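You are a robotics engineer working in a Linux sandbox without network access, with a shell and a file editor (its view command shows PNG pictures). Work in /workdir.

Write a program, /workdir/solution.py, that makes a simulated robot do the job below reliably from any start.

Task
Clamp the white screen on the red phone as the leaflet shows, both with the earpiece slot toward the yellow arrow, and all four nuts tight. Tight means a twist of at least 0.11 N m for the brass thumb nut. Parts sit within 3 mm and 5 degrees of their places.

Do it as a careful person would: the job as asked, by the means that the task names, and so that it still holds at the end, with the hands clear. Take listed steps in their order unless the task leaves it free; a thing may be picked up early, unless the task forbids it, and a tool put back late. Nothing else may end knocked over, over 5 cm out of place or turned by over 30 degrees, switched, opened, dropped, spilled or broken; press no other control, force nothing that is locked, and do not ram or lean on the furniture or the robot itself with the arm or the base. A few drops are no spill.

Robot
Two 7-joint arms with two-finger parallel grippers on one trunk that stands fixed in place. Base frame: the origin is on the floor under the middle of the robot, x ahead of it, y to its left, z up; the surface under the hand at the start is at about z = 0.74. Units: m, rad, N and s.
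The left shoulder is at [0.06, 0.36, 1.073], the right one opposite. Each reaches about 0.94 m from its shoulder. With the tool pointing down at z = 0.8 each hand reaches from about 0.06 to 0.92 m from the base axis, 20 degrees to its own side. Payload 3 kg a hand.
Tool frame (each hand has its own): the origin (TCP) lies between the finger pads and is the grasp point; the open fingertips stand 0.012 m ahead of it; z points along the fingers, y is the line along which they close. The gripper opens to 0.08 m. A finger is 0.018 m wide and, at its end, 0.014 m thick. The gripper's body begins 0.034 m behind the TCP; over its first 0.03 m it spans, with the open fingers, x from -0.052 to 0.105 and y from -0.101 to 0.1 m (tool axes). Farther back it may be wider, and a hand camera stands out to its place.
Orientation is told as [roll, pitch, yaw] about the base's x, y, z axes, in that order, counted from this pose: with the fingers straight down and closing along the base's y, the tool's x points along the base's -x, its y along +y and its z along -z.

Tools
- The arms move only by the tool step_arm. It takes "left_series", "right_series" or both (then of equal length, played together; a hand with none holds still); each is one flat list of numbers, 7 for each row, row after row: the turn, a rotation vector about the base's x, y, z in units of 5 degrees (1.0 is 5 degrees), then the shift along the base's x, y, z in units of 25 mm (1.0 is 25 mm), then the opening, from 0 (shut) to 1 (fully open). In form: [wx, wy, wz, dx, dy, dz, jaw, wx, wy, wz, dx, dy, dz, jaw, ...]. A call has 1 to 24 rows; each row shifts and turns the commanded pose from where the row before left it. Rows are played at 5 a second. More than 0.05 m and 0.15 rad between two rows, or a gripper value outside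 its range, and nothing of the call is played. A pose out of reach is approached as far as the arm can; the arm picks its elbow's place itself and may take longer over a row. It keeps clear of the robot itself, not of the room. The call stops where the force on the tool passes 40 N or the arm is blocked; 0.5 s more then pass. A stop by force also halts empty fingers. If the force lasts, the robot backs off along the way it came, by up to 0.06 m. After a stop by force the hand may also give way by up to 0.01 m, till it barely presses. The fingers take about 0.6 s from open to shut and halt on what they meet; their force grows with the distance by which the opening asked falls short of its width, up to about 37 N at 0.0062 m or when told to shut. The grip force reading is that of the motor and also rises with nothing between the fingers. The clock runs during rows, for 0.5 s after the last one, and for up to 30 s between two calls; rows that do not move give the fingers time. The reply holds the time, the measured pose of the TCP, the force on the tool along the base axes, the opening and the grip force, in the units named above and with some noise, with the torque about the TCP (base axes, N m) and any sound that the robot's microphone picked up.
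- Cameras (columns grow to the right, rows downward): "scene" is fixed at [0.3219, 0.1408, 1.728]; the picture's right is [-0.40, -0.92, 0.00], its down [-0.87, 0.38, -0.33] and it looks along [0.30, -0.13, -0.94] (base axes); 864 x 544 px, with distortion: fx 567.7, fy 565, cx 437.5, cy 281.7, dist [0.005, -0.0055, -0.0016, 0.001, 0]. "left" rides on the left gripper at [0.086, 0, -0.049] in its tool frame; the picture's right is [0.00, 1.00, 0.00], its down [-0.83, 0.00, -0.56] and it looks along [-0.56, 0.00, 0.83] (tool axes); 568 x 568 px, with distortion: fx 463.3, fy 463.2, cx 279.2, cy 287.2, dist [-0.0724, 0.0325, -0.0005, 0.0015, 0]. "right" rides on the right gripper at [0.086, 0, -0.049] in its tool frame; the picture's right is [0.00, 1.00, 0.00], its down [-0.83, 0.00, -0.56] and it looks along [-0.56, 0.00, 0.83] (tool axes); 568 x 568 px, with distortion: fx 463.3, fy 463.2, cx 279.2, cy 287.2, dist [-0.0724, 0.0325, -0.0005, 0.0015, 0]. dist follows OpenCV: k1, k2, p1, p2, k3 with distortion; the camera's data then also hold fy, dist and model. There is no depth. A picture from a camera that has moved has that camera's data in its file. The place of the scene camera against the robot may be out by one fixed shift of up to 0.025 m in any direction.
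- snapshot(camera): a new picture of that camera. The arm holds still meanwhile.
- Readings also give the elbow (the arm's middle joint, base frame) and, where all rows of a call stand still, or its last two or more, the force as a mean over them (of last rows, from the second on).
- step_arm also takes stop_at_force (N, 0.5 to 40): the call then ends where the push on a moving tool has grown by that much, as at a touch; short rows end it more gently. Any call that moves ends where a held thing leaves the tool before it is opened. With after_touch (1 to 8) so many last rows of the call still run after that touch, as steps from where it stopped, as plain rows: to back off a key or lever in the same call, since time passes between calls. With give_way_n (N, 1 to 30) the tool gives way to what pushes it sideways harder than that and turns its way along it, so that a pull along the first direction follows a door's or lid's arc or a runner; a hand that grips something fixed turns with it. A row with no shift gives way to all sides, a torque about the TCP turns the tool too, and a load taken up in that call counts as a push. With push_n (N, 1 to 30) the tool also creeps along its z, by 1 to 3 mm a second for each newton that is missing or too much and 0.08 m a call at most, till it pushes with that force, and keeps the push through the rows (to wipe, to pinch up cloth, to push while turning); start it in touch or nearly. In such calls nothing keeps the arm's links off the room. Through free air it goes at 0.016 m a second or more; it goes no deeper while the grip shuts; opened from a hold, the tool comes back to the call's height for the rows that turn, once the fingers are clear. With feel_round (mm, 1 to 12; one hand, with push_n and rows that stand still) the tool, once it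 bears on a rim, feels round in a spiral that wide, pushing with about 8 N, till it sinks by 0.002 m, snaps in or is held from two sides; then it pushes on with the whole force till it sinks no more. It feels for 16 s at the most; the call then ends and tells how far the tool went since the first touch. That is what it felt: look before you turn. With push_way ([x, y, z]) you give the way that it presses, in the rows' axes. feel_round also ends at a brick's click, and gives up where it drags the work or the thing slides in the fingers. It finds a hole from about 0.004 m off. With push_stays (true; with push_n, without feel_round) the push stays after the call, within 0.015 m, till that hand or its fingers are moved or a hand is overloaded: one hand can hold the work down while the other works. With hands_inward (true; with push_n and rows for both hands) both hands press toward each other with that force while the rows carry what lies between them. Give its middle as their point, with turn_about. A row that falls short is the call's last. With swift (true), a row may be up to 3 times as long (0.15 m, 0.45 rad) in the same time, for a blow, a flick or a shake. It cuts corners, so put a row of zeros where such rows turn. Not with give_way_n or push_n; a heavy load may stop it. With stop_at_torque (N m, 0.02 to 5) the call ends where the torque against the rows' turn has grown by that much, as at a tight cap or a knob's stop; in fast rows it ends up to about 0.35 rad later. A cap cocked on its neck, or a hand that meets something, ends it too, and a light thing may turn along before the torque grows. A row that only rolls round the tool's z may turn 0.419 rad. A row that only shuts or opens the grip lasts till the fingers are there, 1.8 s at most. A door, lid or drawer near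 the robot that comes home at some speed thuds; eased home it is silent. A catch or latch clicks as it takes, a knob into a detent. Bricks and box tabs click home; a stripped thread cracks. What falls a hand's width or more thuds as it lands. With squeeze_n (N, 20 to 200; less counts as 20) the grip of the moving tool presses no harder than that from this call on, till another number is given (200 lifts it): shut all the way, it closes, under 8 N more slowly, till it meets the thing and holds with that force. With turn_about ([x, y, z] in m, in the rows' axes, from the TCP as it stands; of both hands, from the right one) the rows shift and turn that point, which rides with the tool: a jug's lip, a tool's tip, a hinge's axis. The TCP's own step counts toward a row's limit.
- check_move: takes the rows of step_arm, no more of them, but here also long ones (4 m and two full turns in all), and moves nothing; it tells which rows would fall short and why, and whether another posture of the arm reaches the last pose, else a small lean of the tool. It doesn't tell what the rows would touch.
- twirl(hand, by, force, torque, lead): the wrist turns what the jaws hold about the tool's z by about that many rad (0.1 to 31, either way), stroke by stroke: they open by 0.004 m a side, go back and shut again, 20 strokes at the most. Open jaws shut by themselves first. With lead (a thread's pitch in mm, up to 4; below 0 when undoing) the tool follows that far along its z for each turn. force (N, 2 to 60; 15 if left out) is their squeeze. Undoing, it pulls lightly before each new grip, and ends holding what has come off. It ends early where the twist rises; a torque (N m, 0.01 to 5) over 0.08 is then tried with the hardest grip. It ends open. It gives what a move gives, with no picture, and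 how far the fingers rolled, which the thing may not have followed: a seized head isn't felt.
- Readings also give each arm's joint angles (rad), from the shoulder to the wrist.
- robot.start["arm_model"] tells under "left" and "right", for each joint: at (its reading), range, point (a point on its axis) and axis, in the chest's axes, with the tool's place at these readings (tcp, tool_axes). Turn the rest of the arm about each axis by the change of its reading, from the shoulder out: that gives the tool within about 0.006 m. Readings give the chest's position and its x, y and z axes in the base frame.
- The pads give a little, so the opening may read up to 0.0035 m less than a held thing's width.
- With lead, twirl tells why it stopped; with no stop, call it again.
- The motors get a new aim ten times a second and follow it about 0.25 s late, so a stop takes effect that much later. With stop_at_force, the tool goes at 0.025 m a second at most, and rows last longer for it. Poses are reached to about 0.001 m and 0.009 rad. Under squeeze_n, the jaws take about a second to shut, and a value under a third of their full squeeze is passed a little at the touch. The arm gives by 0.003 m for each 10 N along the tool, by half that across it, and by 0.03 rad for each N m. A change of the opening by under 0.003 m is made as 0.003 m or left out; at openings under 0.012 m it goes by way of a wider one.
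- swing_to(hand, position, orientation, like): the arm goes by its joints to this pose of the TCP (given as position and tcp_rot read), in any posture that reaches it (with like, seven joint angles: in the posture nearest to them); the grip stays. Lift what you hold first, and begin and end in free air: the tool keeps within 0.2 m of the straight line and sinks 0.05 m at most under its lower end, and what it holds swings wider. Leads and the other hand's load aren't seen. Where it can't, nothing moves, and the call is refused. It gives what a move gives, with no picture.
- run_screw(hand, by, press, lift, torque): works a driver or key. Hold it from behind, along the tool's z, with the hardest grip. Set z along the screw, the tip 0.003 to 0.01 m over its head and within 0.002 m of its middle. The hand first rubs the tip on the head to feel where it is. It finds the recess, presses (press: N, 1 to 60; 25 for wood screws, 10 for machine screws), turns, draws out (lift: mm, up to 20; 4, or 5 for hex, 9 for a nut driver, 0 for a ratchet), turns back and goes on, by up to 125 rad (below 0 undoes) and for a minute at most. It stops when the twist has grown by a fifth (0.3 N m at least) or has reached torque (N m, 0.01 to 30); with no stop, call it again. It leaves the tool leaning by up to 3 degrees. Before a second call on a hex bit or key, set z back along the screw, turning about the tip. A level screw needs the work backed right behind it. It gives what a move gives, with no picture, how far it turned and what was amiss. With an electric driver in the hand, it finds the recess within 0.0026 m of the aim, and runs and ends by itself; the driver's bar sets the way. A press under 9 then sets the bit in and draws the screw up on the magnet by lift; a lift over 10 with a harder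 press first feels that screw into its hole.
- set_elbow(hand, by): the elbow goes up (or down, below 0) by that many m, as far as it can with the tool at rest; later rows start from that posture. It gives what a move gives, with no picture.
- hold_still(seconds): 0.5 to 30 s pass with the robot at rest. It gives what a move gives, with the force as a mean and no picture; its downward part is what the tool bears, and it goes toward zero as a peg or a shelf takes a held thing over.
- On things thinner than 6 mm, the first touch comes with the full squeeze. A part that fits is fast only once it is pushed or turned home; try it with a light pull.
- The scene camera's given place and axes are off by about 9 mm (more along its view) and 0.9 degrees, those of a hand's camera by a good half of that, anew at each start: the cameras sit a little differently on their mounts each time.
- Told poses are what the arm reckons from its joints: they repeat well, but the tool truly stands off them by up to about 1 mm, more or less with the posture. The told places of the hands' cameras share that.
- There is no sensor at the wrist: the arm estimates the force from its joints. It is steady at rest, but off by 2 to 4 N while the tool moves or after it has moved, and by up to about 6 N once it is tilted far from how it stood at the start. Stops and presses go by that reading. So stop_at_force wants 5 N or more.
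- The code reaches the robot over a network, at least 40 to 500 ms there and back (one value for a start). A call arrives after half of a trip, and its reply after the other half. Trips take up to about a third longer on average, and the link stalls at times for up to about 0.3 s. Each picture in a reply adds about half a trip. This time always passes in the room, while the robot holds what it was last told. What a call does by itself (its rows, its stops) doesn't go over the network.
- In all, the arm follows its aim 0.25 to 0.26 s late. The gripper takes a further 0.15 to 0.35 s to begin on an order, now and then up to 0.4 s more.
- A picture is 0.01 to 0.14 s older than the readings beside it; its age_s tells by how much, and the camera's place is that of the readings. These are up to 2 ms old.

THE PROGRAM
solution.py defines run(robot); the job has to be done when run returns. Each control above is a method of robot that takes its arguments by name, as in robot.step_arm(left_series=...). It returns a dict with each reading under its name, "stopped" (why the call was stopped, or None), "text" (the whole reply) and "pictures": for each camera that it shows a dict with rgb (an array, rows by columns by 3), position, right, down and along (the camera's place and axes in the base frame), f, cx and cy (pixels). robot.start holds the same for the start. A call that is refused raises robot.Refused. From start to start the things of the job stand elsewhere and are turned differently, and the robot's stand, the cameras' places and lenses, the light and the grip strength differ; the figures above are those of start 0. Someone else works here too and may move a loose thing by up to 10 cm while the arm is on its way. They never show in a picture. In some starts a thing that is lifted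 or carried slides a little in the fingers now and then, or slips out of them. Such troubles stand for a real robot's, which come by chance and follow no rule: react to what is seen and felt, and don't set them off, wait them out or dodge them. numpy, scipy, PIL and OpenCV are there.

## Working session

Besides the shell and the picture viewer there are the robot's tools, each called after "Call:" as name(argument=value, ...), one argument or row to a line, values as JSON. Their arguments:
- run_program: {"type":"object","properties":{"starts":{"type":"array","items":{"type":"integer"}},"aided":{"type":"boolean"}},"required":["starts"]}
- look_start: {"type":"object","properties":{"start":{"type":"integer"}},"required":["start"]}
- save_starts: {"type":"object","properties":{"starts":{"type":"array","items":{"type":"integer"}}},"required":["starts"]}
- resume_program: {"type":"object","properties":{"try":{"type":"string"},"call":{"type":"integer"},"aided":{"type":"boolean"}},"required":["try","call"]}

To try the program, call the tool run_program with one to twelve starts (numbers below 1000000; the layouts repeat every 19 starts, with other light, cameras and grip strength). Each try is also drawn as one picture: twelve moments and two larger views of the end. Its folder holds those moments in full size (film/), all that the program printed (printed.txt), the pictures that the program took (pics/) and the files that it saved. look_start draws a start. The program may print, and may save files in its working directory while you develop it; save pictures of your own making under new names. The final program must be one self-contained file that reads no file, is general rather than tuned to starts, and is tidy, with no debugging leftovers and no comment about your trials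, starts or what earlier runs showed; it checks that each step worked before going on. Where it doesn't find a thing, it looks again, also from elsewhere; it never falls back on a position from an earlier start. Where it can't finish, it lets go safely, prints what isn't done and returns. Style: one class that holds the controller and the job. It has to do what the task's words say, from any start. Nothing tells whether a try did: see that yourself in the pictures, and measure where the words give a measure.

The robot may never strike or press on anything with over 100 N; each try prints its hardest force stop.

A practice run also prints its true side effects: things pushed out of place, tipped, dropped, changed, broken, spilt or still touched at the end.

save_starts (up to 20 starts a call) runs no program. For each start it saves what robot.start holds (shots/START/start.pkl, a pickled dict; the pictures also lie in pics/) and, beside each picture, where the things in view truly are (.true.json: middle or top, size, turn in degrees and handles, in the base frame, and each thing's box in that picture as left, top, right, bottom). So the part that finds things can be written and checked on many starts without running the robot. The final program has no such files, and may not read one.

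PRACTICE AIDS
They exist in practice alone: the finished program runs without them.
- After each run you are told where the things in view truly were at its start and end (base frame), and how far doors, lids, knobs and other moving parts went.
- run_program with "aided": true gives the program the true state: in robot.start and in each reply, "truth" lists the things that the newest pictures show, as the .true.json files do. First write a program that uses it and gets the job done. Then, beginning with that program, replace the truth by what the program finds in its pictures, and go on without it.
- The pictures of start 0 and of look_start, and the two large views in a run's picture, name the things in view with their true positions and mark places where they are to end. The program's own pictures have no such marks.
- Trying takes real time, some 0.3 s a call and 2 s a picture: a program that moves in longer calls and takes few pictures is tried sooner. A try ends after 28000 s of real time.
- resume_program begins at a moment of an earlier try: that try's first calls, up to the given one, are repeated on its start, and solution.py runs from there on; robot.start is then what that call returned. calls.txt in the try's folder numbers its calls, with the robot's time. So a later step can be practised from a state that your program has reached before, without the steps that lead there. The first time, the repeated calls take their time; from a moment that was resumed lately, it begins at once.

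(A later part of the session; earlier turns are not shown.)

View /workdir/dev/m1.png

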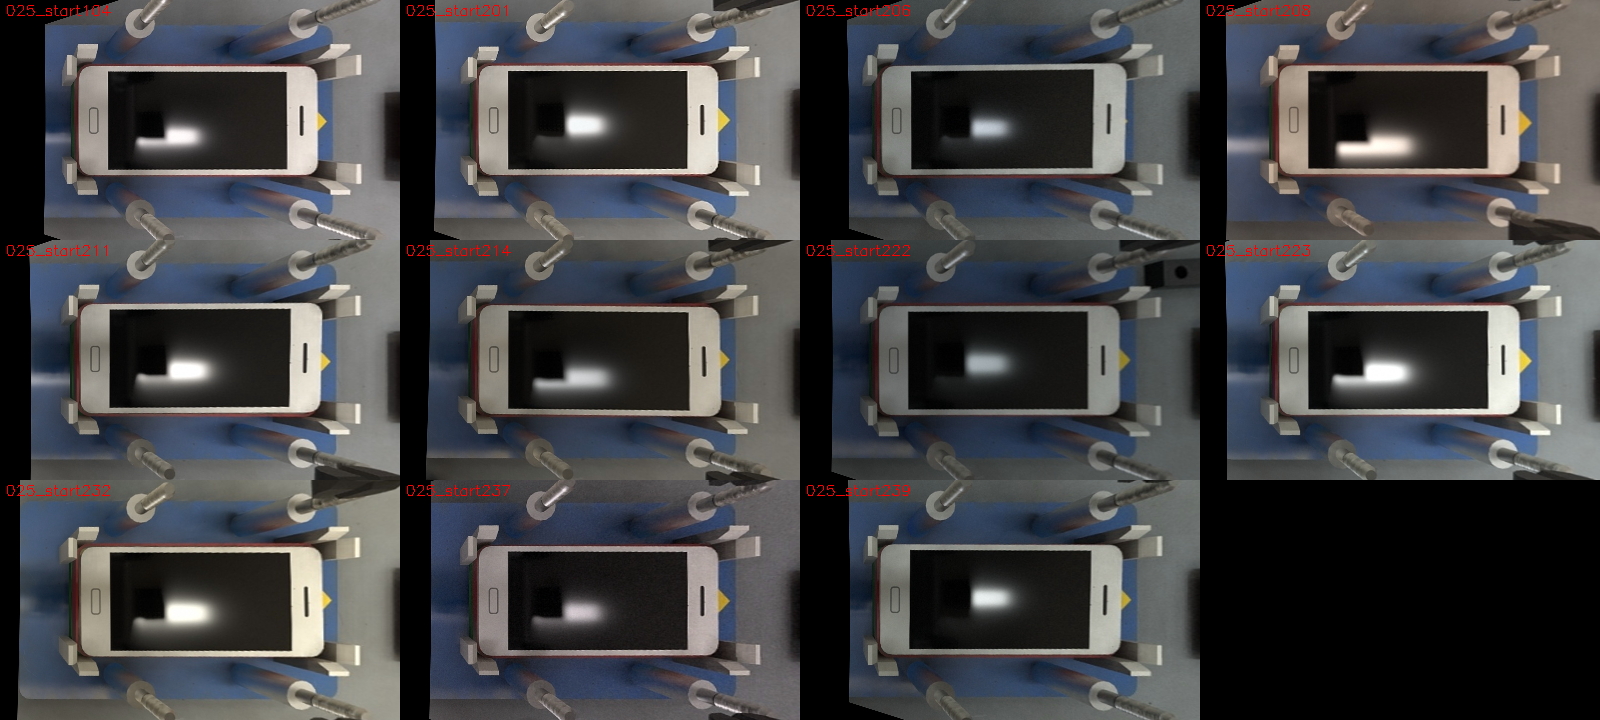

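```bash
cd /workdir && sed -n 222,245p runs/025_start239/trace.txt | cut -c1-230; echo; sed -n 260,300p runs/025_start239/trace.txt | grep -v "fit check\|set_gap" | cut -c1-200; echo; grep "locate -> bar\|search" runs/025_start211/trace.txt | cut -c1-200; grep -n "twirl\|feel_round\|push_n" runs/025_start239/calls.txt | sed -n 8,22p | cut -c1-200
```

```text
 1416.2        lower -> -1.6 right tool [-24.3, -108.7, 14.8] yaw-119.9  gap 0.0372 F[-1.2, -0.4, -0.2] 
 1422.1        set_gap -> 0.000: gap 0.0229 force 23.2
 1423.0      pick -> right tool [-24.8, -111.2, 28.5] yaw-120.4  gap 0.0229 F[-0.6, -2.0, -2.1]  hold [-0.5, -0.0, 9.7] yaw179.6 
 1426.7        fit check_hold nut moved [ 0.3 -0.   0.2] [-0.  -0.1  0. ] sup 0.61 pic 87
 1426.7      check_hold -> [-0.5, -0.0, 9.5] yaw179.6 
 1433.3      lower -> -0.1 right tool [-35.8, 41.8, 73.9] yaw-90.2  gap 0.0218 F[0.1, -0.3, -0.1] TOUCH
 1451.4      twirl -> (3, 0.06, 15) (1.047, False) strokes 1 j7 -0.41 right tool [-35.9, 41.0, 75.5] yaw-30.8  gap 0.0 F[0.3, -0.4, -1.6] the grip shut on nothing
 1455.8      twirl -> (22, 0.06, 15) (0.0, False) strokes 0 j7 -0.412 right tool [-35.7, 41.8, 73.6] yaw-30.8  gap 0.0 F[0.7, -0.9, -0.9] the jaws are shut, and hold nothing
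 1458.0      twirl -> (22, 0.06, 15) (0.0, False) strokes 0 j7 -0.412 right tool [-35.9, 42.0, 73.6] yaw-30.8  gap 0.0 F[0.6, -0.7, -1.4] the jaws are shut, and hold nothing
 1464.5      twirl -> (22, 0.06, 15) (0.0, False) strokes 0 j7 -0.412 right tool [-35.7, 42.0, 73.9] yaw-30.8  gap 0.0 F[0.7, -0.8, -1.8] the jaws are shut, and hold nothing
 1471.2      twirl -> (22, 0.06, 15) (0.0, False) strokes 0 j7 -0.412 right tool [-35.6, 42.3, 73.9] yaw-30.8  gap 0.0 F[0.7, -1.0, -1.8] the jaws are shut, and hold nothing
 1477.8      twirl -> (22, 0.06, 15) (0.0, False) strokes 0 j7 -0.412 right tool [-35.2, 41.8, 73.9] yaw-30.8  gap 0.0 F[0.4, -0.9, -1.3] the jaws are shut, and hold nothing
 1484.5      twirl -> (22, 0.06, 15) (0.0, False) strokes 0 j7 -0.421 right tool [-35.1, 41.3, 74.0] yaw-30.4  gap 0.0 F[0.2, -1.4, -1.6] the jaws are shut, and hold nothing
 1491.2      twirl -> (22, 0.06, 15) (0.0, False) strokes 0 j7 -0.422 right tool [-34.9, 41.7, 74.1] yaw-30.4  gap 0.0 F[0.6, -1.8, -1.2] the jaws are shut, and hold nothing
 1497.8      twirl -> (22, 0.06, 15) (0.0, False) strokes 0 j7 -0.421 right tool [-34.7, 40.9, 74.1] yaw-30.4  gap 0.0 F[1.6, -1.8, -1.6] the jaws are shut, and hold nothing
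 1504.3      twirl -> (22, 0.06, 15) (0.0, False) strokes 0 j7 -0.421 right tool [-35.2, 41.3, 73.9] yaw-30.4  gap 0.0 F[1.0, -1.2, -1.9] the jaws are shut, and hold nothing
 1511.0      twirl -> (22, 0.06, 15) (0.0, False) strokes 0 j7 -0.422 right tool [-34.1, 40.4, 73.9] yaw-30.5 z[0.02, -0.02, -1.0] gap 0.0 F[0.3, -0.7, -1.0] the jaws are shut, and hold nothing
 1517.6      twirl -> (22, 0.06, 15) (0.0, False) strokes 0 j7 -0.419 right tool [-34.8, 40.6, 74.1] yaw-30.5 z[0.02, -0.02, -1.0] gap 0.0 F[-1.0, -0.7, -1.5] the jaws are shut, and hold nothing
 1524.3      twirl -> (22, 0.06, 15) (0.0, False) strokes 0 j7 -0.428 right tool [-34.4, 40.4, 74.0] yaw-30.0 z[0.02, -0.03, -1.0] gap 0.0 F[-1.7, -0.4, -1.3] the jaws are shut, and hold nothing
 1530.8      twirl -> (22, 0.06, 15) (0.0, False) strokes 0 j7 -0.429 right tool [-34.0, 39.8, 74.3] yaw-30.1 z[0.02, -0.03, -1.0] gap 0.0 F[-2.0, -1.5, -1.3] the jaws are shut, and hold nothing
 1537.5      twirl -> (22, 0.06, 15) (0.0, False) strokes 0 j7 -0.431 right tool [-33.8, 40.2, 74.0] yaw-30.1 z[0.02, -0.04, -1.0] gap 0.0 F[-0.8, -0.3, -1.1] the jaws are shut, and hold nothing
 1544.1      twirl -> (22, 0.06, 15) (0.0, False) strokes 0 j7 -0.429 right tool [-33.9, 39.7, 74.2] yaw-30.1 z[0.03, -0.04, -1.0] gap 0.0 F[-0.6, -0.3, 0.3] the jaws are shut, and hold nothing
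 1550.7      twirl -> (22, 0.06, 15) (0.0, False) strokes 0 j7 -0.429 right tool [-34.0, 39.8, 74.2] yaw-30.2 z[0.04, -0.05, -1.0] gap 0.0 F[0.6, -0.3, 0.0] the jaws are shut, and hold nothing
 1557.2      fit seated nut moved [0.3 0.4 0.4] [0. 0. 0.] sup 0.17 pic 88

 1605.8      check_hold -> [-0.1, 0.0, 4.5] yaw0.0 z[0.0, -1.0, -0.0]
 1609.3      lower -> -1.2 left tool [-26.8, -112.2, 21.7] yaw-29.8 z[0.25, 0.43, -0.87] gap 0.0148 F[-0.3, -1.0, 1.4] 
 1609.3      let_go [-25.8, -110.2, 17.8] yaw46.2 z[0.43, 0.75, 0.5]
 1617.1  advance ======== nut [3]
 1623.8    locate -> nut [-27.1, -114.0, 10.1] yaw54.2 z[0.32, 0.58, 0.75] sup 0.66 pics [96, 97] TRUE [-27, -114, 10] yaw179.0 tilt41
 1623.8    carry_out nut left cost 0.64 take [-27.1, -114.0, 16.8] yaw-118.4 z[-0.04, -0.07, -1.0] gap 0.038 skew 0.00 goal [-25.0, -110.0, 8.7] yaw60.0 z[0.1, 0.17, 0.98] seat None
 1628.8        fit pick nut moved [ 0.1 -0.2 -0.1] [ 0.4 -0.  -0. ] sup 0.60 pic 98
 1635.1        lower -> -0.7 left tool [-26.9, -114.1, 16.1] yaw-118.6 z[-0.04, -0.07, -1.0] gap 0.0382 F[1.7, 2.1, 1.4] 
 1641.9      pick -> left tool [-27.2, -114.7, 28.0] yaw-118.3 z[-0.04, -0.07, -1.0] gap 0.0218 F[1.3, -0.1, 1.8]  hold [-0.9, 0.0, 6.8] yaw-179.6 z[-0.6, 0.0, -0.8]
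 1644.0      check_hold -> [-0.9, 0.0, 6.8] yaw-179.6 z[-0.59, 0.0, -0.81]
 1647.8      lower -> 0.3 left tool [-27.3, -113.0, 14.8] yaw-120.1 z[0.21, 0.37, -0.91] gap 0.0218 F[-0.9, 0.3, 5.2] 
 1647.8      let_go [-25.5, -109.8, 9.0] yaw59.8 z[0.1, 0.17, 0.98]
 1651.9  advance ======== nut [3]
 1658.1    locate -> nut [-25.2, -111.2, 7.9] yaw59.6 z[-0.02, -0.0, 1.0] sup 0.66 pics [100, 101] TRUE [-26, -111, 7] yaw172.0 tilt0
 1658.1    carry_out nut left cost 0.05 take [-25.2, -111.2, 16.4] yaw-120.0  gap 0.038 skew 0.00 goal [-37.4, 42.2, 57.5] yaw89.8  seat 3
 1663.2        fit pick nut moved [-0.3  0.4 -0. ] [ 0.   0.  -0.1] sup 0.59 pic 102
 1669.5        lower -> -1.0 left tool [-24.9, -111.4, 15.4] yaw-120.0  gap 0.0377 F[0.5, 1.7, 1.7] 
 1673.0      pick -> left tool [-25.8, -111.0, 27.6] yaw-119.8  gap 0.0218 F[1.1, 1.3, 0.6]  hold [-0.3, 0.0, 9.0] yaw-180.0 
 1676.7      check_hold -> [-0.3, 0.0, 9.4] yaw-180.0 
 1684.5      lower -> -0.6 left tool [-36.6, 42.2, 73.3] yaw-89.9  gap 0.0218 F[0.4, 0.8, -1.2] TOUCH
 1704.2      twirl -> (3, 0.06, 15) (3.002, False) strokes 4 j7 -2.335 left tool [-36.6, 42.0, 72.8] yaw99.2  gap 0.0348 F[0.5, 0.9, 0.8] 
 1777.9      twirl -> (22, 0.06, 15) (16.755, False) strokes None j7 -2.281 left tool [-37.2, 42.5, 69.4] yaw98.6  gap 0.0348 F[-1.2, 1.1, 2.3] 
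 1839.8      twirl -> (22, 0.06, 15) (8.57, False) strokes 7 j7 -1.459 left tool [-36.7, 42.5, 69.1] yaw149.3  gap 0.0369 F[-0.3, 0.1, 0.7] 
 1913.1      twirl -> (22, 0.06, 15) (6.231, False) strokes 11 j7 -1.377 left tool [-36.8, 42.6, 67.9] yaw154.0  gap 0.0348 F[-0.3, 0.8, 1.0] 
 1949.0      twirl -> (22, 0.06, 15) (3.194, True) strokes 6 j7 -1.67 left tool [-36.5, 42.6, 67.1] yaw135.7  gap 0.0348 F[0.7, 1.7, 0.9] TWIST
 1949.9      fit seated nut moved [-0.1 -1.3  0.9] [ 0. -0. -0.] sup 0.66 pic 104
 1949.9    seated -> True nut
   >>> done: fitting the nuts
 1956.1    fit follow_clamp clamp moved [ 1.  -0.3 -0. ] [-0.   0.  -0.1] sup 0.54 pic 105
 1956.1  follow_clamp -> [-0.5, -0.2, -0.0] yaw-0.2 
 1963.0  lower -> -0.3 left tool [-36.7, -41.9, 66.2] yaw-90.4  gap 0.0359 F[-0.3, 2.1, 2.7] 

  122.8    locate -> bar [405.4, -72.1, 2.2] yaw89.9 z[0.78, 0.0, 0.63] sup 0.33 pics [20, 21]
  155.2    locate -> bar [408.4, -71.4, -2.3] yaw90.3 z[0.81, -0.0, 0.59] sup 0.33 pics [21, 22] TRUE [325, 14, 4] yaw-90.0 tilt0
  190.8    locate -> bar [324.1, 14.2, 4.2] yaw89.6 z[-0.05, 0.01, 1.0] sup 0.62 pics [23, 24] TRUE [325, 14, 4] yaw-90.0 tilt0
  240.5    search bar
  250.8      locate -> bar [172.4, -88.9, 28.1] yaw178.7 z[0.26, 0.06, 0.96] sup 0.36 pics [35, 36] TRUE [273, -182, 2] yaw12.0 tilt13
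  283.1      locate -> bar [200.6, -80.6, 13.2] yaw176.5 z[0.03, 0.92, -0.39] sup 0.47 pics [36, 37] TRUE [273, -182, 2] yaw12.0 tilt13
  600.4    locate -> bar [273.5, -179.2, 5.3] yaw-166.9 z[-0.07, -0.19, 0.98] sup 0.43 pics [67, 68] TRUE [275, -181, 2] yaw12.0 tilt13
  632.7    locate -> bar [273.6, -180.7, 2.0] yaw-168.4 z[-0.01, -0.2, 0.98] sup 0.66 pics [68, 69] TRUE [275, -181, 2] yaw12.0 tilt13
379:379 1133.2 s twirl
384:384 1155.6 s twirl
410:410 1212.1 s twirl
415:415 1286.5 s twirl
421:421 1364.6 s twirl
427:427 1395.3 s twirl
452:452 1451.4 s twirl
455:455 1455.8 s twirl
456:456 1458.0 s twirl
461:461 1464.5 s twirl
466:466 1471.2 s twirl
471:471 1477.8 s twirl
476:476 1484.5 s twirl
481:481 1491.2 s twirl
486:486 1497.8 s twirl
```

```bash
cd /workdir && grep -h "feel_height" runs/02*/trace.txt runs/019*/trace.txt | awk '{print $4}' | sort -n | sed -n '1,3p;$p' | tr '\n' ' '; echo; grep -h "lower -> " runs/02*/trace.txt runs/019*/trace.txt runs/016*/trace.txt | wc -l;  grep "lower -> " runs/02*/trace.txt runs/019*/trace.txt runs/016*/trace.txt | awk '{for(i=1;i<=NF;i++) if($i=="->" && $(i+1)>3) print}' | cut -c6-190 | tail -50
```

```text
744.2 744.5 744.9 747.9 
1853
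019_start27/trace.txt:  201.7      lower -> 14.5 right tool [0.4, -0.1, 47.2] yaw-0.0  gap 0.0578 F[1.2, 0.4, -1.0] TOUCH
019_start27/trace.txt:  932.8      lower -> 4.5 right tool [36.6, 42.7, 78.0] yaw-89.5  gap 0.0216 F[-0.4, 0.3, -0.6] TOUCH
019_start27/trace.txt: 1445.7      lower -> 4.3 left tool [-35.6, 42.6, 77.5] yaw-90.4  gap 0.0216 F[0.5, 1.1, 0.3] TOUCH
019_start3/trace.txt: 1209.9      lower -> 4.1 right tool [35.9, -40.9, 78.2] yaw-89.6  gap 0.023 F[-0.9, 1.5, -0.1] TOUCH
019_start5/trace.txt:  218.4      lower -> 14.3 left tool [0.2, 0.0, 46.7] yaw180.0  gap 0.0577 F[-0.8, 0.1, -0.2] TOUCH
019_start7/trace.txt:  202.9      lower -> 12.8 left tool [1.0, 0.2, 45.5] yaw180.0  gap 0.0576 F[0.6, 0.2, 0.3] TOUCH
019_start7/trace.txt:  211.5      lower -> 13.1 left tool [1.1, 1.1, 45.8] yaw-179.9  gap 0.0576 F[-0.1, -0.7, 0.6] TOUCH
019_start7/trace.txt:  219.0      lower -> 14.2 left tool [3.9, -0.8, 46.9] yaw179.7  gap 0.0576 F[3.4, -0.9, 0.4] TOUCH
019_start7/trace.txt:  228.7      lower -> 4.4 left tool [-0.1, -0.2, 37.1] yaw-179.7  gap 0.0576 F[-0.4, -0.5, 2.2] TOUCH
019_start7/trace.txt:  237.5      lower -> 4.4 left tool [0.7, 0.2, 37.1] yaw180.0  gap 0.0576 F[0.6, -0.4, 1.1] TOUCH
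019_start7/trace.txt:  246.0      lower -> 4.7 left tool [1.7, 1.0, 37.4] yaw179.9  gap 0.0576 F[-0.9, 0.1, 0.4] TOUCH
019_start7/trace.txt:  254.7      lower -> 3.9 left tool [2.0, -0.4, 36.6] yaw-179.7  gap 0.0576 F[0.9, 0.8, 0.8] TOUCH
019_start7/trace.txt:  327.6      lower -> 3.7 right tool [-0.8, -0.4, 47.8] yaw-0.0  gap 0.0571 F[0.8, 0.8, 1.3] TOUCH
019_start7/trace.txt: 1081.5      lower -> 4.9 right tool [36.0, -41.4, 79.0] yaw-90.2  gap 0.0216 F[0.4, -0.3, 1.0] TOUCH
019_start8/trace.txt:  242.8      lower -> 4.2 right tool [-0.3, -1.3, 39.4] yaw-0.1  gap 0.0534 F[1.1, 0.0, 0.2] TOUCH
019_start8/trace.txt:  248.0      lower -> 4.2 right tool [-0.2, -1.3, 39.4] yaw-0.1  gap 0.0532 F[0.4, -0.8, 1.0] TOUCH
019_start8/trace.txt:  256.2      lower -> 4.3 right tool [0.8, -0.3, 39.5] yaw-0.0  gap 0.0532 F[1.9, 0.1, 0.7] TOUCH
019_start8/trace.txt:  264.6      lower -> 4.1 right tool [0.8, -0.2, 39.3] yaw-0.1  gap 0.0532 F[-0.1, -1.5, 1.3] TOUCH
019_start8/trace.txt:  273.4      lower -> 4.2 right tool [-0.9, -0.9, 39.4] yaw0.4  gap 0.0532 F[0.1, 0.4, 0.8] TOUCH
019_start8/trace.txt:  281.9      lower -> 4.0 right tool [0.2, -2.7, 39.2] yaw-0.0  gap 0.0532 F[-0.3, 0.0, 0.1] TOUCH
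019_start8/trace.txt:  290.1      lower -> 4.0 right tool [0.3, 0.5, 39.2] yaw0.1  gap 0.0532 F[-1.2, 0.6, 1.3] TOUCH
019_start8/trace.txt:  294.9      lower -> 4.2 right tool [1.9, -1.2, 39.4] yaw0.0  gap 0.0532 F[-0.8, 0.0, 1.7] TOUCH
019_start8/trace.txt:  300.1      lower -> 4.2 right tool [-0.9, -0.7, 39.4] yaw0.0  gap 0.0532 F[-0.6, 1.2, 1.2] TOUCH
019_start8/trace.txt:  387.6      lower -> 5.0 right tool [0.4, 0.4, 47.6] yaw0.2  gap 0.0571 F[-1.2, 0.1, 0.5] TOUCH
019_start8/trace.txt: 1546.3      lower -> 3.1 left tool [-36.3, 41.2, 76.2] yaw-90.1  gap 0.0216 F[-0.9, -0.7, -0.5] TOUCH
016_start23/trace.txt:  388.6      lower -> 17.6 right tool [-35.9, 2.0, 77.4] yaw89.9  gap 0.0149 F[-0.2, 1.6, 0.9] TOUCH
016_start24/trace.txt:  231.4      lower -> 10.7 left tool [3.1, 0.2, 40.9] yaw179.6 z[0.06, 0.0, -1.0] gap 0.057 F[-0.1, -0.9, 2.1] TOUCH
016_start24/trace.txt:  373.4      lower -> 10.5 left tool [1.5, 0.2, 39.2] yaw-179.9  gap 0.057 F[-0.5, -0.3, 1.0] TOUCH
016_start24/trace.txt:  554.2      lower -> 16.8 left tool [0.3, 0.2, 45.3] yaw-179.9  gap 0.057 F[-0.7, 0.2, 1.9] TOUCH
016_start24/trace.txt:  562.6      lower -> 19.4 left tool [-0.0, 0.2, 47.9] yaw179.8 z[-0.06, 0.0, -1.0] gap 0.057 F[-1.3, 0.1, 2.3] TOUCH
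016_start24/trace.txt: 1522.6      lower -> 3.8 left tool [36.4, -41.9, 77.1] yaw-90.2  gap 0.0218 F[-0.7, -0.6, 2.3] TOUCH
016_start26/trace.txt:  487.4      lower -> 3.6 right tool [35.8, -19.2, 63.5] yaw-89.9  gap 0.015 F[0.7, -0.4, 0.4] TOUCH
016_start29/trace.txt:  276.2      lower -> 4.1 right tool [-0.5, 0.3, 46.5] yaw-0.4  gap 0.057 F[0.6, -1.4, -0.3] TOUCH
016_start29/trace.txt:  494.0      lower -> 16.7 right tool [35.2, -48.9, 74.7] yaw-90.0  gap 0.0152 F[0.1, -1.8, 1.0] TOUCH
016_start3/trace.txt:  597.7      lower -> 17.9 right tool [-35.9, -46.1, 80.0] yaw89.9 z[-0.0, 0.05, -1.0] gap 0.0148 F[1.0, 0.5, 1.5] TOUCH
016_start30/trace.txt:  801.3      lower -> 4.0 right tool [36.0, -47.1, 62.6] yaw-90.1 z[0.0, 0.33, -0.95] gap 0.015 F[-0.1, 0.4, 0.9] TOUCH
016_start32/trace.txt:  468.9      lower -> 6.2 right tool [-35.3, -47.5, 64.2] yaw-90.0 z[-0.0, 0.08, -1.0] gap 0.0152 F[1.9, -1.6, 2.6] TOUCH
016_start32/trace.txt:  968.6      lower -> 4.1 left tool [35.4, -42.8, 77.0] yaw-90.1  gap 0.0229 F[-1.4, -3.1, 1.8] TOUCH
016_start37/trace.txt:  142.9      lower -> 17.0 left tool [0.6, -0.7, 46.4] yaw179.8  gap 0.0571 F[-1.8, -0.8, 2.3] TOUCH
016_start37/trace.txt:  150.5      lower -> 20.7 left tool [0.2, 0.2, 49.9] yaw180.0 z[-0.03, 0.01, -1.0] gap 0.0571 F[0.8, 1.4, 0.5] TOUCH
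016_start37/trace.txt:  278.2      lower -> 4.6 left tool [1.2, 0.5, 47.2] yaw179.8  gap 0.0571 F[-2.2, 0.1, -0.3] TOUCH
016_start37/trace.txt:  283.8      lower -> 5.0 left tool [-0.9, 0.5, 47.4] yaw-179.8  gap 0.0571 F[0.9, 2.0, -1.9] TOUCH
016_start37/trace.txt:  739.7      lower -> 3.5 left tool [-36.4, -1.3, 65.1] yaw-89.9 z[-0.0, -0.02, -1.0] gap 0.0149 F[-0.6, -0.6, 1.3] TOUCH
016_start37/trace.txt:  803.4      lower -> 17.3 right tool [35.8, -48.9, 74.9] yaw-90.4 z[0.0, 0.17, -0.99] gap 0.0151 F[-0.2, -1.6, 0.8] TOUCH
016_start37/trace.txt:  971.8      lower -> 4.1 left tool [-35.7, -44.3, 78.2] yaw-89.7  gap 0.0216 F[-0.4, 1.5, 0.3] TOUCH
016_start37/trace.txt: 1124.4      lower -> 4.2 left tool [35.7, -43.2, 77.9] yaw-90.0  gap 0.0216 F[0.1, 0.2, -1.4] TOUCH
016_start39/trace.txt:  609.2      lower -> 18.1 left tool [-34.1, -48.0, 74.8] yaw-89.9 z[0.01, 0.11, -0.99] gap 0.0151 F[0.2, 0.0, 0.2] TOUCH
016_start40/trace.txt:  198.2      lower -> 12.2 left tool [3.8, 0.1, 45.5] yaw-179.9 z[0.04, -0.0, -1.0] gap 0.0576 F[1.2, -0.7, 1.2] TOUCH
016_start40/trace.txt:  555.2      lower -> 4.2 right tool [-36.3, -1.0, 64.5] yaw-89.7  gap 0.0148 F[-0.6, 2.6, 0.0] TOUCH
016_start40/trace.txt: 1006.0      lower -> 4.6 right tool [36.9, -42.5, 77.8] yaw-89.7  gap 0.0232 F[-1.7, 0.0, 0.4] TOUCH
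```

```bash
cd /workdir && grep "lower -> " runs/021*/trace.txt runs/025*/trace.txt | awk '{for(i=1;i<=NF;i++) if($i=="->" && $(i+1)>2.3) print}' | cut -c6-170; grep -h "PLAY" runs/025*/trace.txt | cut -c1-200; grep -c "" runs/025*/calls.txt | tr '\n' ' '; grep -n -A26 "slid too far" runs/025_start214/trace.txt | grep -v "fit check\|set_gap" | cut -c1-190 | head -50
```

```text
021_start101/trace.txt:  606.6      lower -> 4.2 right tool [-36.5, -42.2, 77.1] yaw-90.5  gap 0.0231 F[2.2, 0.0, -0.2] TOUCH
021_start104/trace.txt: 1891.4      lower -> 3.9 right tool [36.1, 41.8, 77.3] yaw-90.1  gap 0.0228 F[-0.5, -0.8, -1.4] TOUCH
021_start105/trace.txt:  282.2      lower -> 4.2 right tool [-0.0, 0.0, 46.8] yaw-0.3  gap 0.0571 F[-1.6, 0.9, -0.4] TOUCH
021_start105/trace.txt:  472.6      lower -> 4.3 right tool [-35.9, 18.2, 64.2] yaw-90.0  gap 0.0149 F[0.3, 0.8, 0.0] TOUCH
021_start105/trace.txt: 1085.9      lower -> 4.5 right tool [35.8, -41.9, 77.5] yaw-90.3  gap 0.0233 F[-0.7, 1.2, 0.0] TOUCH
021_start106/trace.txt:  198.8      lower -> 20.2 left tool [0.4, 0.1, 48.2] yaw179.7  gap 0.0571 F[-0.9, -1.3, 1.4] TOUCH
021_start106/trace.txt:  206.1      lower -> 19.3 left tool [0.5, 0.0, 47.3] yaw179.7  gap 0.0571 F[-0.8, -3.6, 0.0] TOUCH
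021_start106/trace.txt:  244.9      lower -> 9.8 left tool [-0.1, -0.2, 41.1] yaw-179.9  gap 0.0578 F[-1.9, -1.4, -2.4] TOUCH
021_start106/trace.txt:  252.0      lower -> 10.7 left tool [-0.7, 0.3, 42.0] yaw-179.8  gap 0.0578 F[-5.6, -3.8, -2.1] TOUCH
021_start106/trace.txt:  259.8      lower -> 5.7 left tool [-1.2, -0.3, 37.0] yaw180.0  gap 0.0578 F[1.8, -4.1, -1.1] TOUCH
021_start106/trace.txt:  267.2      lower -> 5.6 left tool [-1.5, -0.4, 36.9] yaw-179.8  gap 0.0578 F[0.2, -2.7, -0.8] TOUCH
021_start106/trace.txt:  458.9      lower -> 3.7 right tool [-36.3, 0.2, 61.7] yaw-89.8  gap 0.0149 F[1.6, 1.6, 0.4] TOUCH
021_start106/trace.txt: 1055.9      lower -> 4.0 right tool [35.6, -41.9, 77.2] yaw-90.2  gap 0.0217 F[1.2, 1.2, 0.7] TOUCH
021_start107/trace.txt:  222.4      lower -> 2.6 right tool [-0.8, -0.1, 39.4] yaw-0.1  gap 0.0537 F[0.0, -1.1, 0.3] TOUCH
021_start107/trace.txt:  427.9      lower -> 17.0 right tool [35.9, -47.4, 74.2] yaw-89.7  gap 0.0153 F[0.5, -0.1, -0.6] TOUCH
021_start112/trace.txt:  161.1      lower -> 19.8 left tool [-0.1, 0.1, 48.1] yaw-179.6  gap 0.0571 F[0.5, 0.7, 1.0] TOUCH
021_start112/trace.txt:  164.4      lower -> 21.3 left tool [-0.0, 1.2, 49.6] yaw-179.6  gap 0.0571 F[-0.2, 0.8, 1.8] TOUCH
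021_start13/trace.txt:  156.7      lower -> 19.5 left tool [0.3, 0.3, 47.2] yaw-179.8  gap 0.0571 F[-0.4, 0.2, 0.5] TOUCH
021_start13/trace.txt:  165.1      lower -> 7.0 left tool [0.5, 0.2, 34.7] yaw179.9  gap 0.0571 F[-0.9, -0.4, 0.8] TOUCH
021_start13/trace.txt:  169.7      lower -> 3.8 left tool [0.8, -0.2, 31.5] yaw179.7  gap 0.0571 F[-0.5, 1.4, 2.1] TOUCH
021_start13/trace.txt:  480.8      lower -> 3.9 right tool [35.6, -0.0, 63.4] yaw-90.0  gap 0.0148 F[-1.2, 1.2, -1.2] TOUCH
021_start13/trace.txt:  518.1      lower -> 3.6 right tool [-36.2, -41.7, 77.4] yaw-89.9  gap 0.0231 F[0.9, 0.1, -1.0] TOUCH
021_start2/trace.txt:  367.8      lower -> 18.7 left tool [-38.2, 1.3, 77.1] yaw-90.4 z[-0.0, -0.06, -1.0] gap 0.0149 F[1.1, -0.8, 1.3] TOUCH
021_start4/trace.txt:  517.2      lower -> 15.8 right tool [35.7, -47.6, 73.0] yaw-89.8  gap 0.0152 F[4.3, 0.8, -0.9] TOUCH
021_start4/trace.txt:  614.2      lower -> 3.6 right tool [-36.5, -42.0, 77.3] yaw-89.8  gap 0.0232 F[1.8, -0.5, 1.3] TOUCH
021_start51/trace.txt:  160.5      lower -> 18.1 left tool [0.5, 0.6, 46.5] yaw179.8  gap 0.0571 F[-2.6, 0.8, 2.1] TOUCH
021_start51/trace.txt:  426.4      lower -> 3.3 right tool [-35.9, -0.4, 62.9] yaw-90.1  gap 0.0147 F[-0.3, 1.8, 0.3] TOUCH
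021_start51/trace.txt:  713.1      lower -> 16.9 right tool [35.5, 18.1, 76.5] yaw-90.0  gap 0.0147 F[-0.4, 1.5, 1.5] TOUCH
021_start51/trace.txt:  756.7      lower -> 3.4 right tool [-36.5, -41.8, 77.4] yaw-89.6  gap 0.023 F[1.4, 2.3, 0.3] TOUCH
021_start51/trace.txt: 1266.8      lower -> 3.6 left tool [36.2, -41.9, 76.6] yaw-89.8  gap 0.0216 F[-2.7, 0.2, -0.8] TOUCH
021_start7/trace.txt:  276.5      lower -> 4.3 right tool [-0.4, -0.1, 47.1] yaw-0.1  gap 0.0571 F[-0.1, -0.1, 0.7] TOUCH
025_start104/trace.txt:  497.7      lower -> 2.7 right tool [-35.8, -0.5, 62.0] yaw-90.3  gap 0.0149 F[0.3, -0.2, 1.1] TOUCH
025_start104/trace.txt:  532.4      lower -> 4.0 right tool [35.9, 0.4, 63.2] yaw90.0  gap 0.0149 F[-0.5, -0.3, -0.6] TOUCH
025_start104/trace.txt:  573.2      lower -> 4.3 right tool [-36.2, -41.5, 77.4] yaw90.0  gap 0.023 F[-0.3, -0.3, -1.4] TOUCH
025_start104/trace.txt:  816.6      lower -> 3.3 right tool [35.9, 42.8, 76.7] yaw-89.9  gap 0.0216 F[1.1, -2.1, -0.2] TOUCH
025_start104/trace.txt: 1060.8      lower -> 3.3 right tool [36.3, -42.8, 76.5] yaw-90.3  gap 0.0227 F[0.7, -0.8, -1.0] TOUCH
025_start112/trace.txt:  185.4      lower -> 19.9 left tool [0.0, -0.1, 48.7] yaw179.9  gap 0.0571 F[1.5, -0.8, -0.5] TOUCH
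025_start112/trace.txt:  192.3      lower -> 20.9 left tool [-0.5, 0.7, 49.7] yaw179.9  gap 0.0571 F[1.9, 0.7, -0.5] TOUCH
025_start112/trace.txt:  303.4      lower -> 2.4 left tool [0.1, -0.5, 44.0] yaw-179.9  gap 0.0571 F[2.1, 1.1, -1.0] TOUCH
025_start201/trace.txt:  692.7      lower -> 3.9 right tool [35.7, 45.1, 60.7] yaw-89.9 z[-0.0, -0.04, -1.0] gap 0.0151 F[2.1, 2.2, -0.1] TOUCH
025_start201/trace.txt: 1041.5      lower -> 4.5 right tool [35.3, 42.2, 77.0] yaw-89.8  gap 0.0231 F[0.8, 1.9, -0.1] TOUCH
025_start201/trace.txt: 1578.5      lower -> 4.3 right tool [-36.1, 41.8, 77.5] yaw-89.9  gap 0.0216 F[1.7, 1.9, -0.4] TOUCH
025_start206/trace.txt:  534.5      lower -> 3.7 right tool [-36.3, -41.9, 77.2] yaw-90.6  gap 0.0231 F[-1.1, -1.5, -1.8] TOUCH
025_start206/trace.txt:  801.5      lower -> 3.9 right tool [35.9, 41.5, 77.9] yaw-90.3  gap 0.0213 F[-3.3, -1.3, -1.0] TOUCH
025_start206/trace.txt: 1044.3      lower -> 4.2 right tool [35.5, -41.1, 77.5] yaw-89.9  gap 0.0213 F[-2.9, -2.4, 0.5] TOUCH
025_start208/trace.txt:  363.8      lower -> 16.2 right tool [-36.2, -46.7, 74.1] yaw-89.9 z[0.0, 0.18, -0.98] gap 0.0152 F[3.8, -0.3, 0.4] TOUCH
025_start208/trace.txt: 1162.5      lower -> 3.6 left tool [-36.1, 41.9, 77.5] yaw-89.6  gap 0.0216 F[-1.6, 0.2, 4.9] 
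025_start211/trace.txt:  336.6      lower -> 19.8 left tool [0.0, 0.0, 48.4] yaw180.0  gap 0.0571 F[-1.1, -1.5, -0.1] TOUCH
025_start211/trace.txt:  342.2      lower -> 20.7 left tool [-0.1, 0.6, 49.3] yaw-179.9  gap 0.0571 F[-2.8, -1.2, -0.6] TOUCH
025_start211/trace.txt:  570.3      lower -> 3.1 right tool [-36.2, 0.7, 63.2] yaw-90.2  gap 0.0147 F[-1.0, 4.1, 0.5] TOUCH
025_start211/trace.txt:  667.9      lower -> 12.7 right tool [37.8, -0.1, 72.0] yaw-89.8 z[-0.0, 0.03, -1.0] gap 0.0149 F[-1.6, 4.1, 0.9] TOUCH
025_start214/trace.txt:  186.3      lower -> 19.1 left tool [0.7, 0.3, 47.7] yaw-179.9  gap 0.057 F[0.3, 0.0, -0.3] TOUCH
025_start214/trace.txt:  192.7      lower -> 16.5 left tool [0.5, 0.9, 45.1] yaw-179.9  gap 0.057 F[-0.2, 1.3, -1.0] TOUCH
025_start214/trace.txt:  199.8      lower -> 15.7 left tool [0.2, -0.6, 44.3] yaw-179.9  gap 0.057 F[4.4, -3.4, -3.8] TOUCH
025_start214/trace.txt:  207.7      lower -> 7.1 left tool [-0.5, -0.2, 35.7] yaw-179.8  gap 0.057 F[-0.3, -0.9, 0.0] TOUCH
025_start214/trace.txt:  212.8      lower -> 6.3 left tool [0.8, 0.0, 34.9] yaw-180.0  gap 0.057 F[-0.7, 1.3, 1.5] TOUCH
025_start214/trace.txt:  219.4      lower -> 9.2 left tool [0.9, 0.7, 37.8] yaw-179.9  gap 0.057 F[-5.2, 3.0, 0.4] TOUCH
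025_start214/trace.txt:  227.1      lower -> 11.9 left tool [0.9, -0.4, 40.5] yaw-179.9  gap 0.057 F[-1.0, 0.2, -0.8] TOUCH
025_start214/trace.txt:  234.9      lower -> 5.3 left tool [-0.1, 0.4, 33.9] yaw-179.9  gap 0.057 F[-0.2, 1.8, 1.7] TOUCH
025_start214/trace.txt: 1430.7      lower -> 3.1 left tool [-35.7, 42.4, 76.7] yaw-90.0  gap 0.0217 F[0.8, 0.2, 0.9] TOUCH
025_start223/trace.txt:  177.6      lower -> 18.5 left tool [0.2, -0.0, 46.8] yaw179.6  gap 0.057 F[0.6, 0.7, 1.3] TOUCH
025_start223/trace.txt:  184.1      lower -> 20.9 left tool [-0.0, 0.9, 49.2] yaw179.9  gap 0.057 F[-3.2, 3.0, 1.2] TOUCH
025_start223/trace.txt:  192.7      lower -> 2.7 left tool [0.7, -0.9, 31.0] yaw-180.0  gap 0.057 F[0.9, 0.6, 0.6] TOUCH
025_start223/trace.txt:  932.9      lower -> 3.9 right tool [35.5, -42.9, 77.4] yaw-90.2  gap 0.0219 F[0.4, -1.0, -1.5] TOUCH
025_start223/trace.txt: 1183.1      lower -> 3.7 right tool [-35.7, 42.0, 77.8] yaw-89.9  gap 0.0232 F[-0.3, 0.2, -0.8] TOUCH
025_start232/trace.txt:  566.0      lower -> 16.4 right tool [35.6, -48.4, 74.2] yaw-89.9  gap 0.0151 F[-0.6, 0.9, 0.0] TOUCH
025_start232/trace.txt: 1157.9        lower -> 40.5 right tool [-118.6, -74.9, 56.8] yaw-7.4  gap 0.0379 F[-0.5, 0.4, 0.0] TOUCH
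025_start237/trace.txt:  283.8      lower -> 12.9 left tool [-0.5, -0.0, 45.6] yaw-179.9  gap 0.0578 F[1.2, 3.8, -2.1] TOUCH
025_start239/trace.txt:  373.1      lower -> 4.6 right tool [0.3, 0.3, 46.5] yaw-0.0  gap 0.0572 F[-0.5, 1.8, -0.1] TOUCH
025_start239/trace.txt:  615.2      lower -> 4.0 right tool [-36.1, -41.6, 77.7] yaw-89.6  gap 0.0234 F[-1.0, -1.4, -1.3] TOUCH
  581.0      PLAY {'push_n': 6, 'feel_round': 3} stopped in row 3 (right hand): it sank and bears again, or is held from two sides; the commanded pose is now the measured one right tool [-35.3, -44.1,
  821.8      PLAY {'push_n': 6, 'feel_round': 3} stopped in row 3 (right hand): it sank and bears again, or is held from two sides; the commanded pose is now the measured one right tool [36.7, 42.7, 7
 1067.0      PLAY {'push_n': 6, 'feel_round': 3} stopped in row 3 (right hand): it sank and bears again, or is held from two sides; the commanded pose is now the measured one right tool [36.8, -43.4, 
 1048.4      PLAY {'push_n': 6, 'feel_round': 3} stopped in row 3 (right hand): it sank and bears again, or is held from two sides; the commanded pose is now the measured one right tool [37.4, 42.2, 7
 1585.4      PLAY {'push_n': 6, 'feel_round': 3} stopped in row 3 (right hand): it sank and bears again, or is held from two sides; the commanded pose is now the measured one right tool [-34.3, 42.2, 
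  543.4      PLAY {'push_n': 6, 'feel_round': 3} stopped in row 3 (right hand): it sank and bears again, or is held from two sides; the commanded pose is now the measured one right tool [-35.6, -42.7,
  806.6      PLAY {'push_n': 6, 'feel_round': 3} stopped in row 3 (right hand): it sank and bears again, or is held from two sides; the commanded pose is now the measured one right tool [36.3, 40.9, 7
 1049.1      PLAY {'push_n': 6, 'feel_round': 3} stopped in row 3 (right hand): it sank and bears again, or is held from two sides; the commanded pose is now the measured one right tool [36.5, -42.1, 
  369.9      PLAY {'push_n': 6, 'feel_round': 3} stopped in row 3 (right hand): it sank and bears again, or is held from two sides; the commanded pose is now the measured one right tool [-34.7, -45.0,
 1167.8      PLAY {'push_n': 6, 'feel_round': 3} stopped in row 3 (left hand): it sank and bears again, or is held from two sides; the commanded pose is now the measured one left tool [-35.8, 40.1, 72
  676.8      PLAY {'push_n': 6, 'feel_round': 3} stopped in row 3 (right hand): it sank and bears again, or is held from two sides; the commanded pose is now the measured one right tool [36.3, 1.0, 57
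 1436.7      PLAY {'push_n': 6, 'feel_round': 3} stopped in row 3 (left hand): it sank and bears again, or is held from two sides; the commanded pose is now the measured one left tool [-35.6, 41.9, 72
  938.3      PLAY {'push_n': 6, 'feel_round': 3} stopped in row 3 (right hand): it sank and bears again, or is held from two sides; the commanded pose is now the measured one right tool [36.7, -43.4, 
 1188.0      PLAY {'push_n': 6, 'feel_round': 3} stopped in row 3 (right hand): it sank and bears again, or is held from two sides; the commanded pose is now the measured one right tool [-35.0, 40.6, 
  570.0      PLAY {'push_n': 6, 'feel_round': 3} stopped in row 3 (right hand): it sank and bears again, or is held from two sides; the commanded pose is now the measured one right tool [36.2, -46.5, 
  620.1      PLAY {'push_n': 6, 'feel_round': 3} stopped in row 3 (right hand): it sank and bears again, or is held from two sides; the commanded pose is now the measured one right tool [-35.6, -42.5,
runs/025_start104/calls.txt:499 runs/025_start112/calls.txt:458 runs/025_start201/calls.txt:535 runs/025_start206/calls.txt:487 runs/025_start208/calls.txt:455 runs/025_start211/calls.txt:514 runs/025_start214/calls.txt:621 runs/025_start222/calls.txt:510 runs/025_start223/calls.txt:486 runs/025_start232/calls.txt:520 runs/025_start237/calls.txt:473 runs/025_start239/calls.txt:687 72:  235.7    carry_out RAISED RuntimeError('the green pad has slid too far in the fingers') left tool [0.2, 0.3, 37.0] yaw-179.9  gap 0.057 F[-0.4, 2.5, -0.4] 
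73:   >>> the green pad has slid too far in the fingers
74-  235.7  recover left tool [0.2, 0.3, 37.0] yaw-179.9  gap 0.057 F[-0.4, 2.5, -0.4] 
78-  240.3    check_hold -> [0.5, -0.0, 11.2] yaw0.1 z[-0.12, 0.0, -0.99]
79-  243.5    lower -> 0.7 left tool [-125.2, -230.4, 8.4] yaw-180.0 z[0.12, 0.0, -0.99] gap 0.057 F[-0.8, -1.1, 3.0] 
80-  243.5    let_go [-124.4, -230.4, -2.8] yaw180.0 
82-  253.4      fit follow_clamp clamp moved [-0.2 -0.1 -0. ] [-0. -0. -0.] sup 0.63 pic 38
83-  253.4    follow_clamp -> [0.0, 0.0, 0.0] yaw0.0 
84-  253.4  advance ======== green pad [0]
85-  259.1    locate -> green pad [-124.7, -230.3, -3.6] yaw179.8  sup 0.78 pics [40, 41] TRUE [-123, -230, -2] yaw-90.0 tilt0
86-  259.1    carry_out green pad left cost 1.11 take [-124.7, -230.3, 8.6] yaw179.8  gap 0.072 skew 0.00 goal [0.0, 0.0, 16.5] yaw180.0  seat 0
87-  261.9        fit pick green pad moved [ 0.1 -0.1  0.2] [0.  0.1 0.1] sup 0.76 pic 42
88-  267.8        lower -> -1.4 left tool [-124.2, -230.8, 7.2] yaw179.6  gap 0.0719 F[-1.7, 0.3, 0.9] 
90-  271.4      pick -> left tool [-124.9, -230.5, 21.0] yaw-179.9  gap 0.057 F[0.4, 0.5, -2.1]  hold [-0.3, 0.0, 12.4] yaw0.2 
91-  275.9    carry_out RAISED RuntimeError('the green pad slipped out') left tool [-0.7, -0.5, 86.7] yaw-179.9  gap 0.0043 F[-1.1, 0.9, 1.7] the held thing left the tool
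92-   >>> the green pad slipped out
93-  275.9  recover left tool [-0.7, -0.5, 86.7] yaw-179.9  gap 0.0043 F[-1.1, 0.9, 1.7] the held thing left the tool
95-  284.3    locate -> green pad [-0.2, 0.2, 16.9] yaw-179.9  sup 0.65 pics [43, 44] TRUE [1, 1, 18] yaw-90.0 tilt0
96-  289.3      fit follow_clamp clamp moved [-0.4 -0.1 -0. ] [-0. -0.  0.] sup 0.65 pic 45
97-  289.3    follow_clamp -> [0.0, 0.0, 0.0] yaw0.0 
98-  289.3  advance ======== green pad [0]
99-   >>> done: fitting the green pad
```

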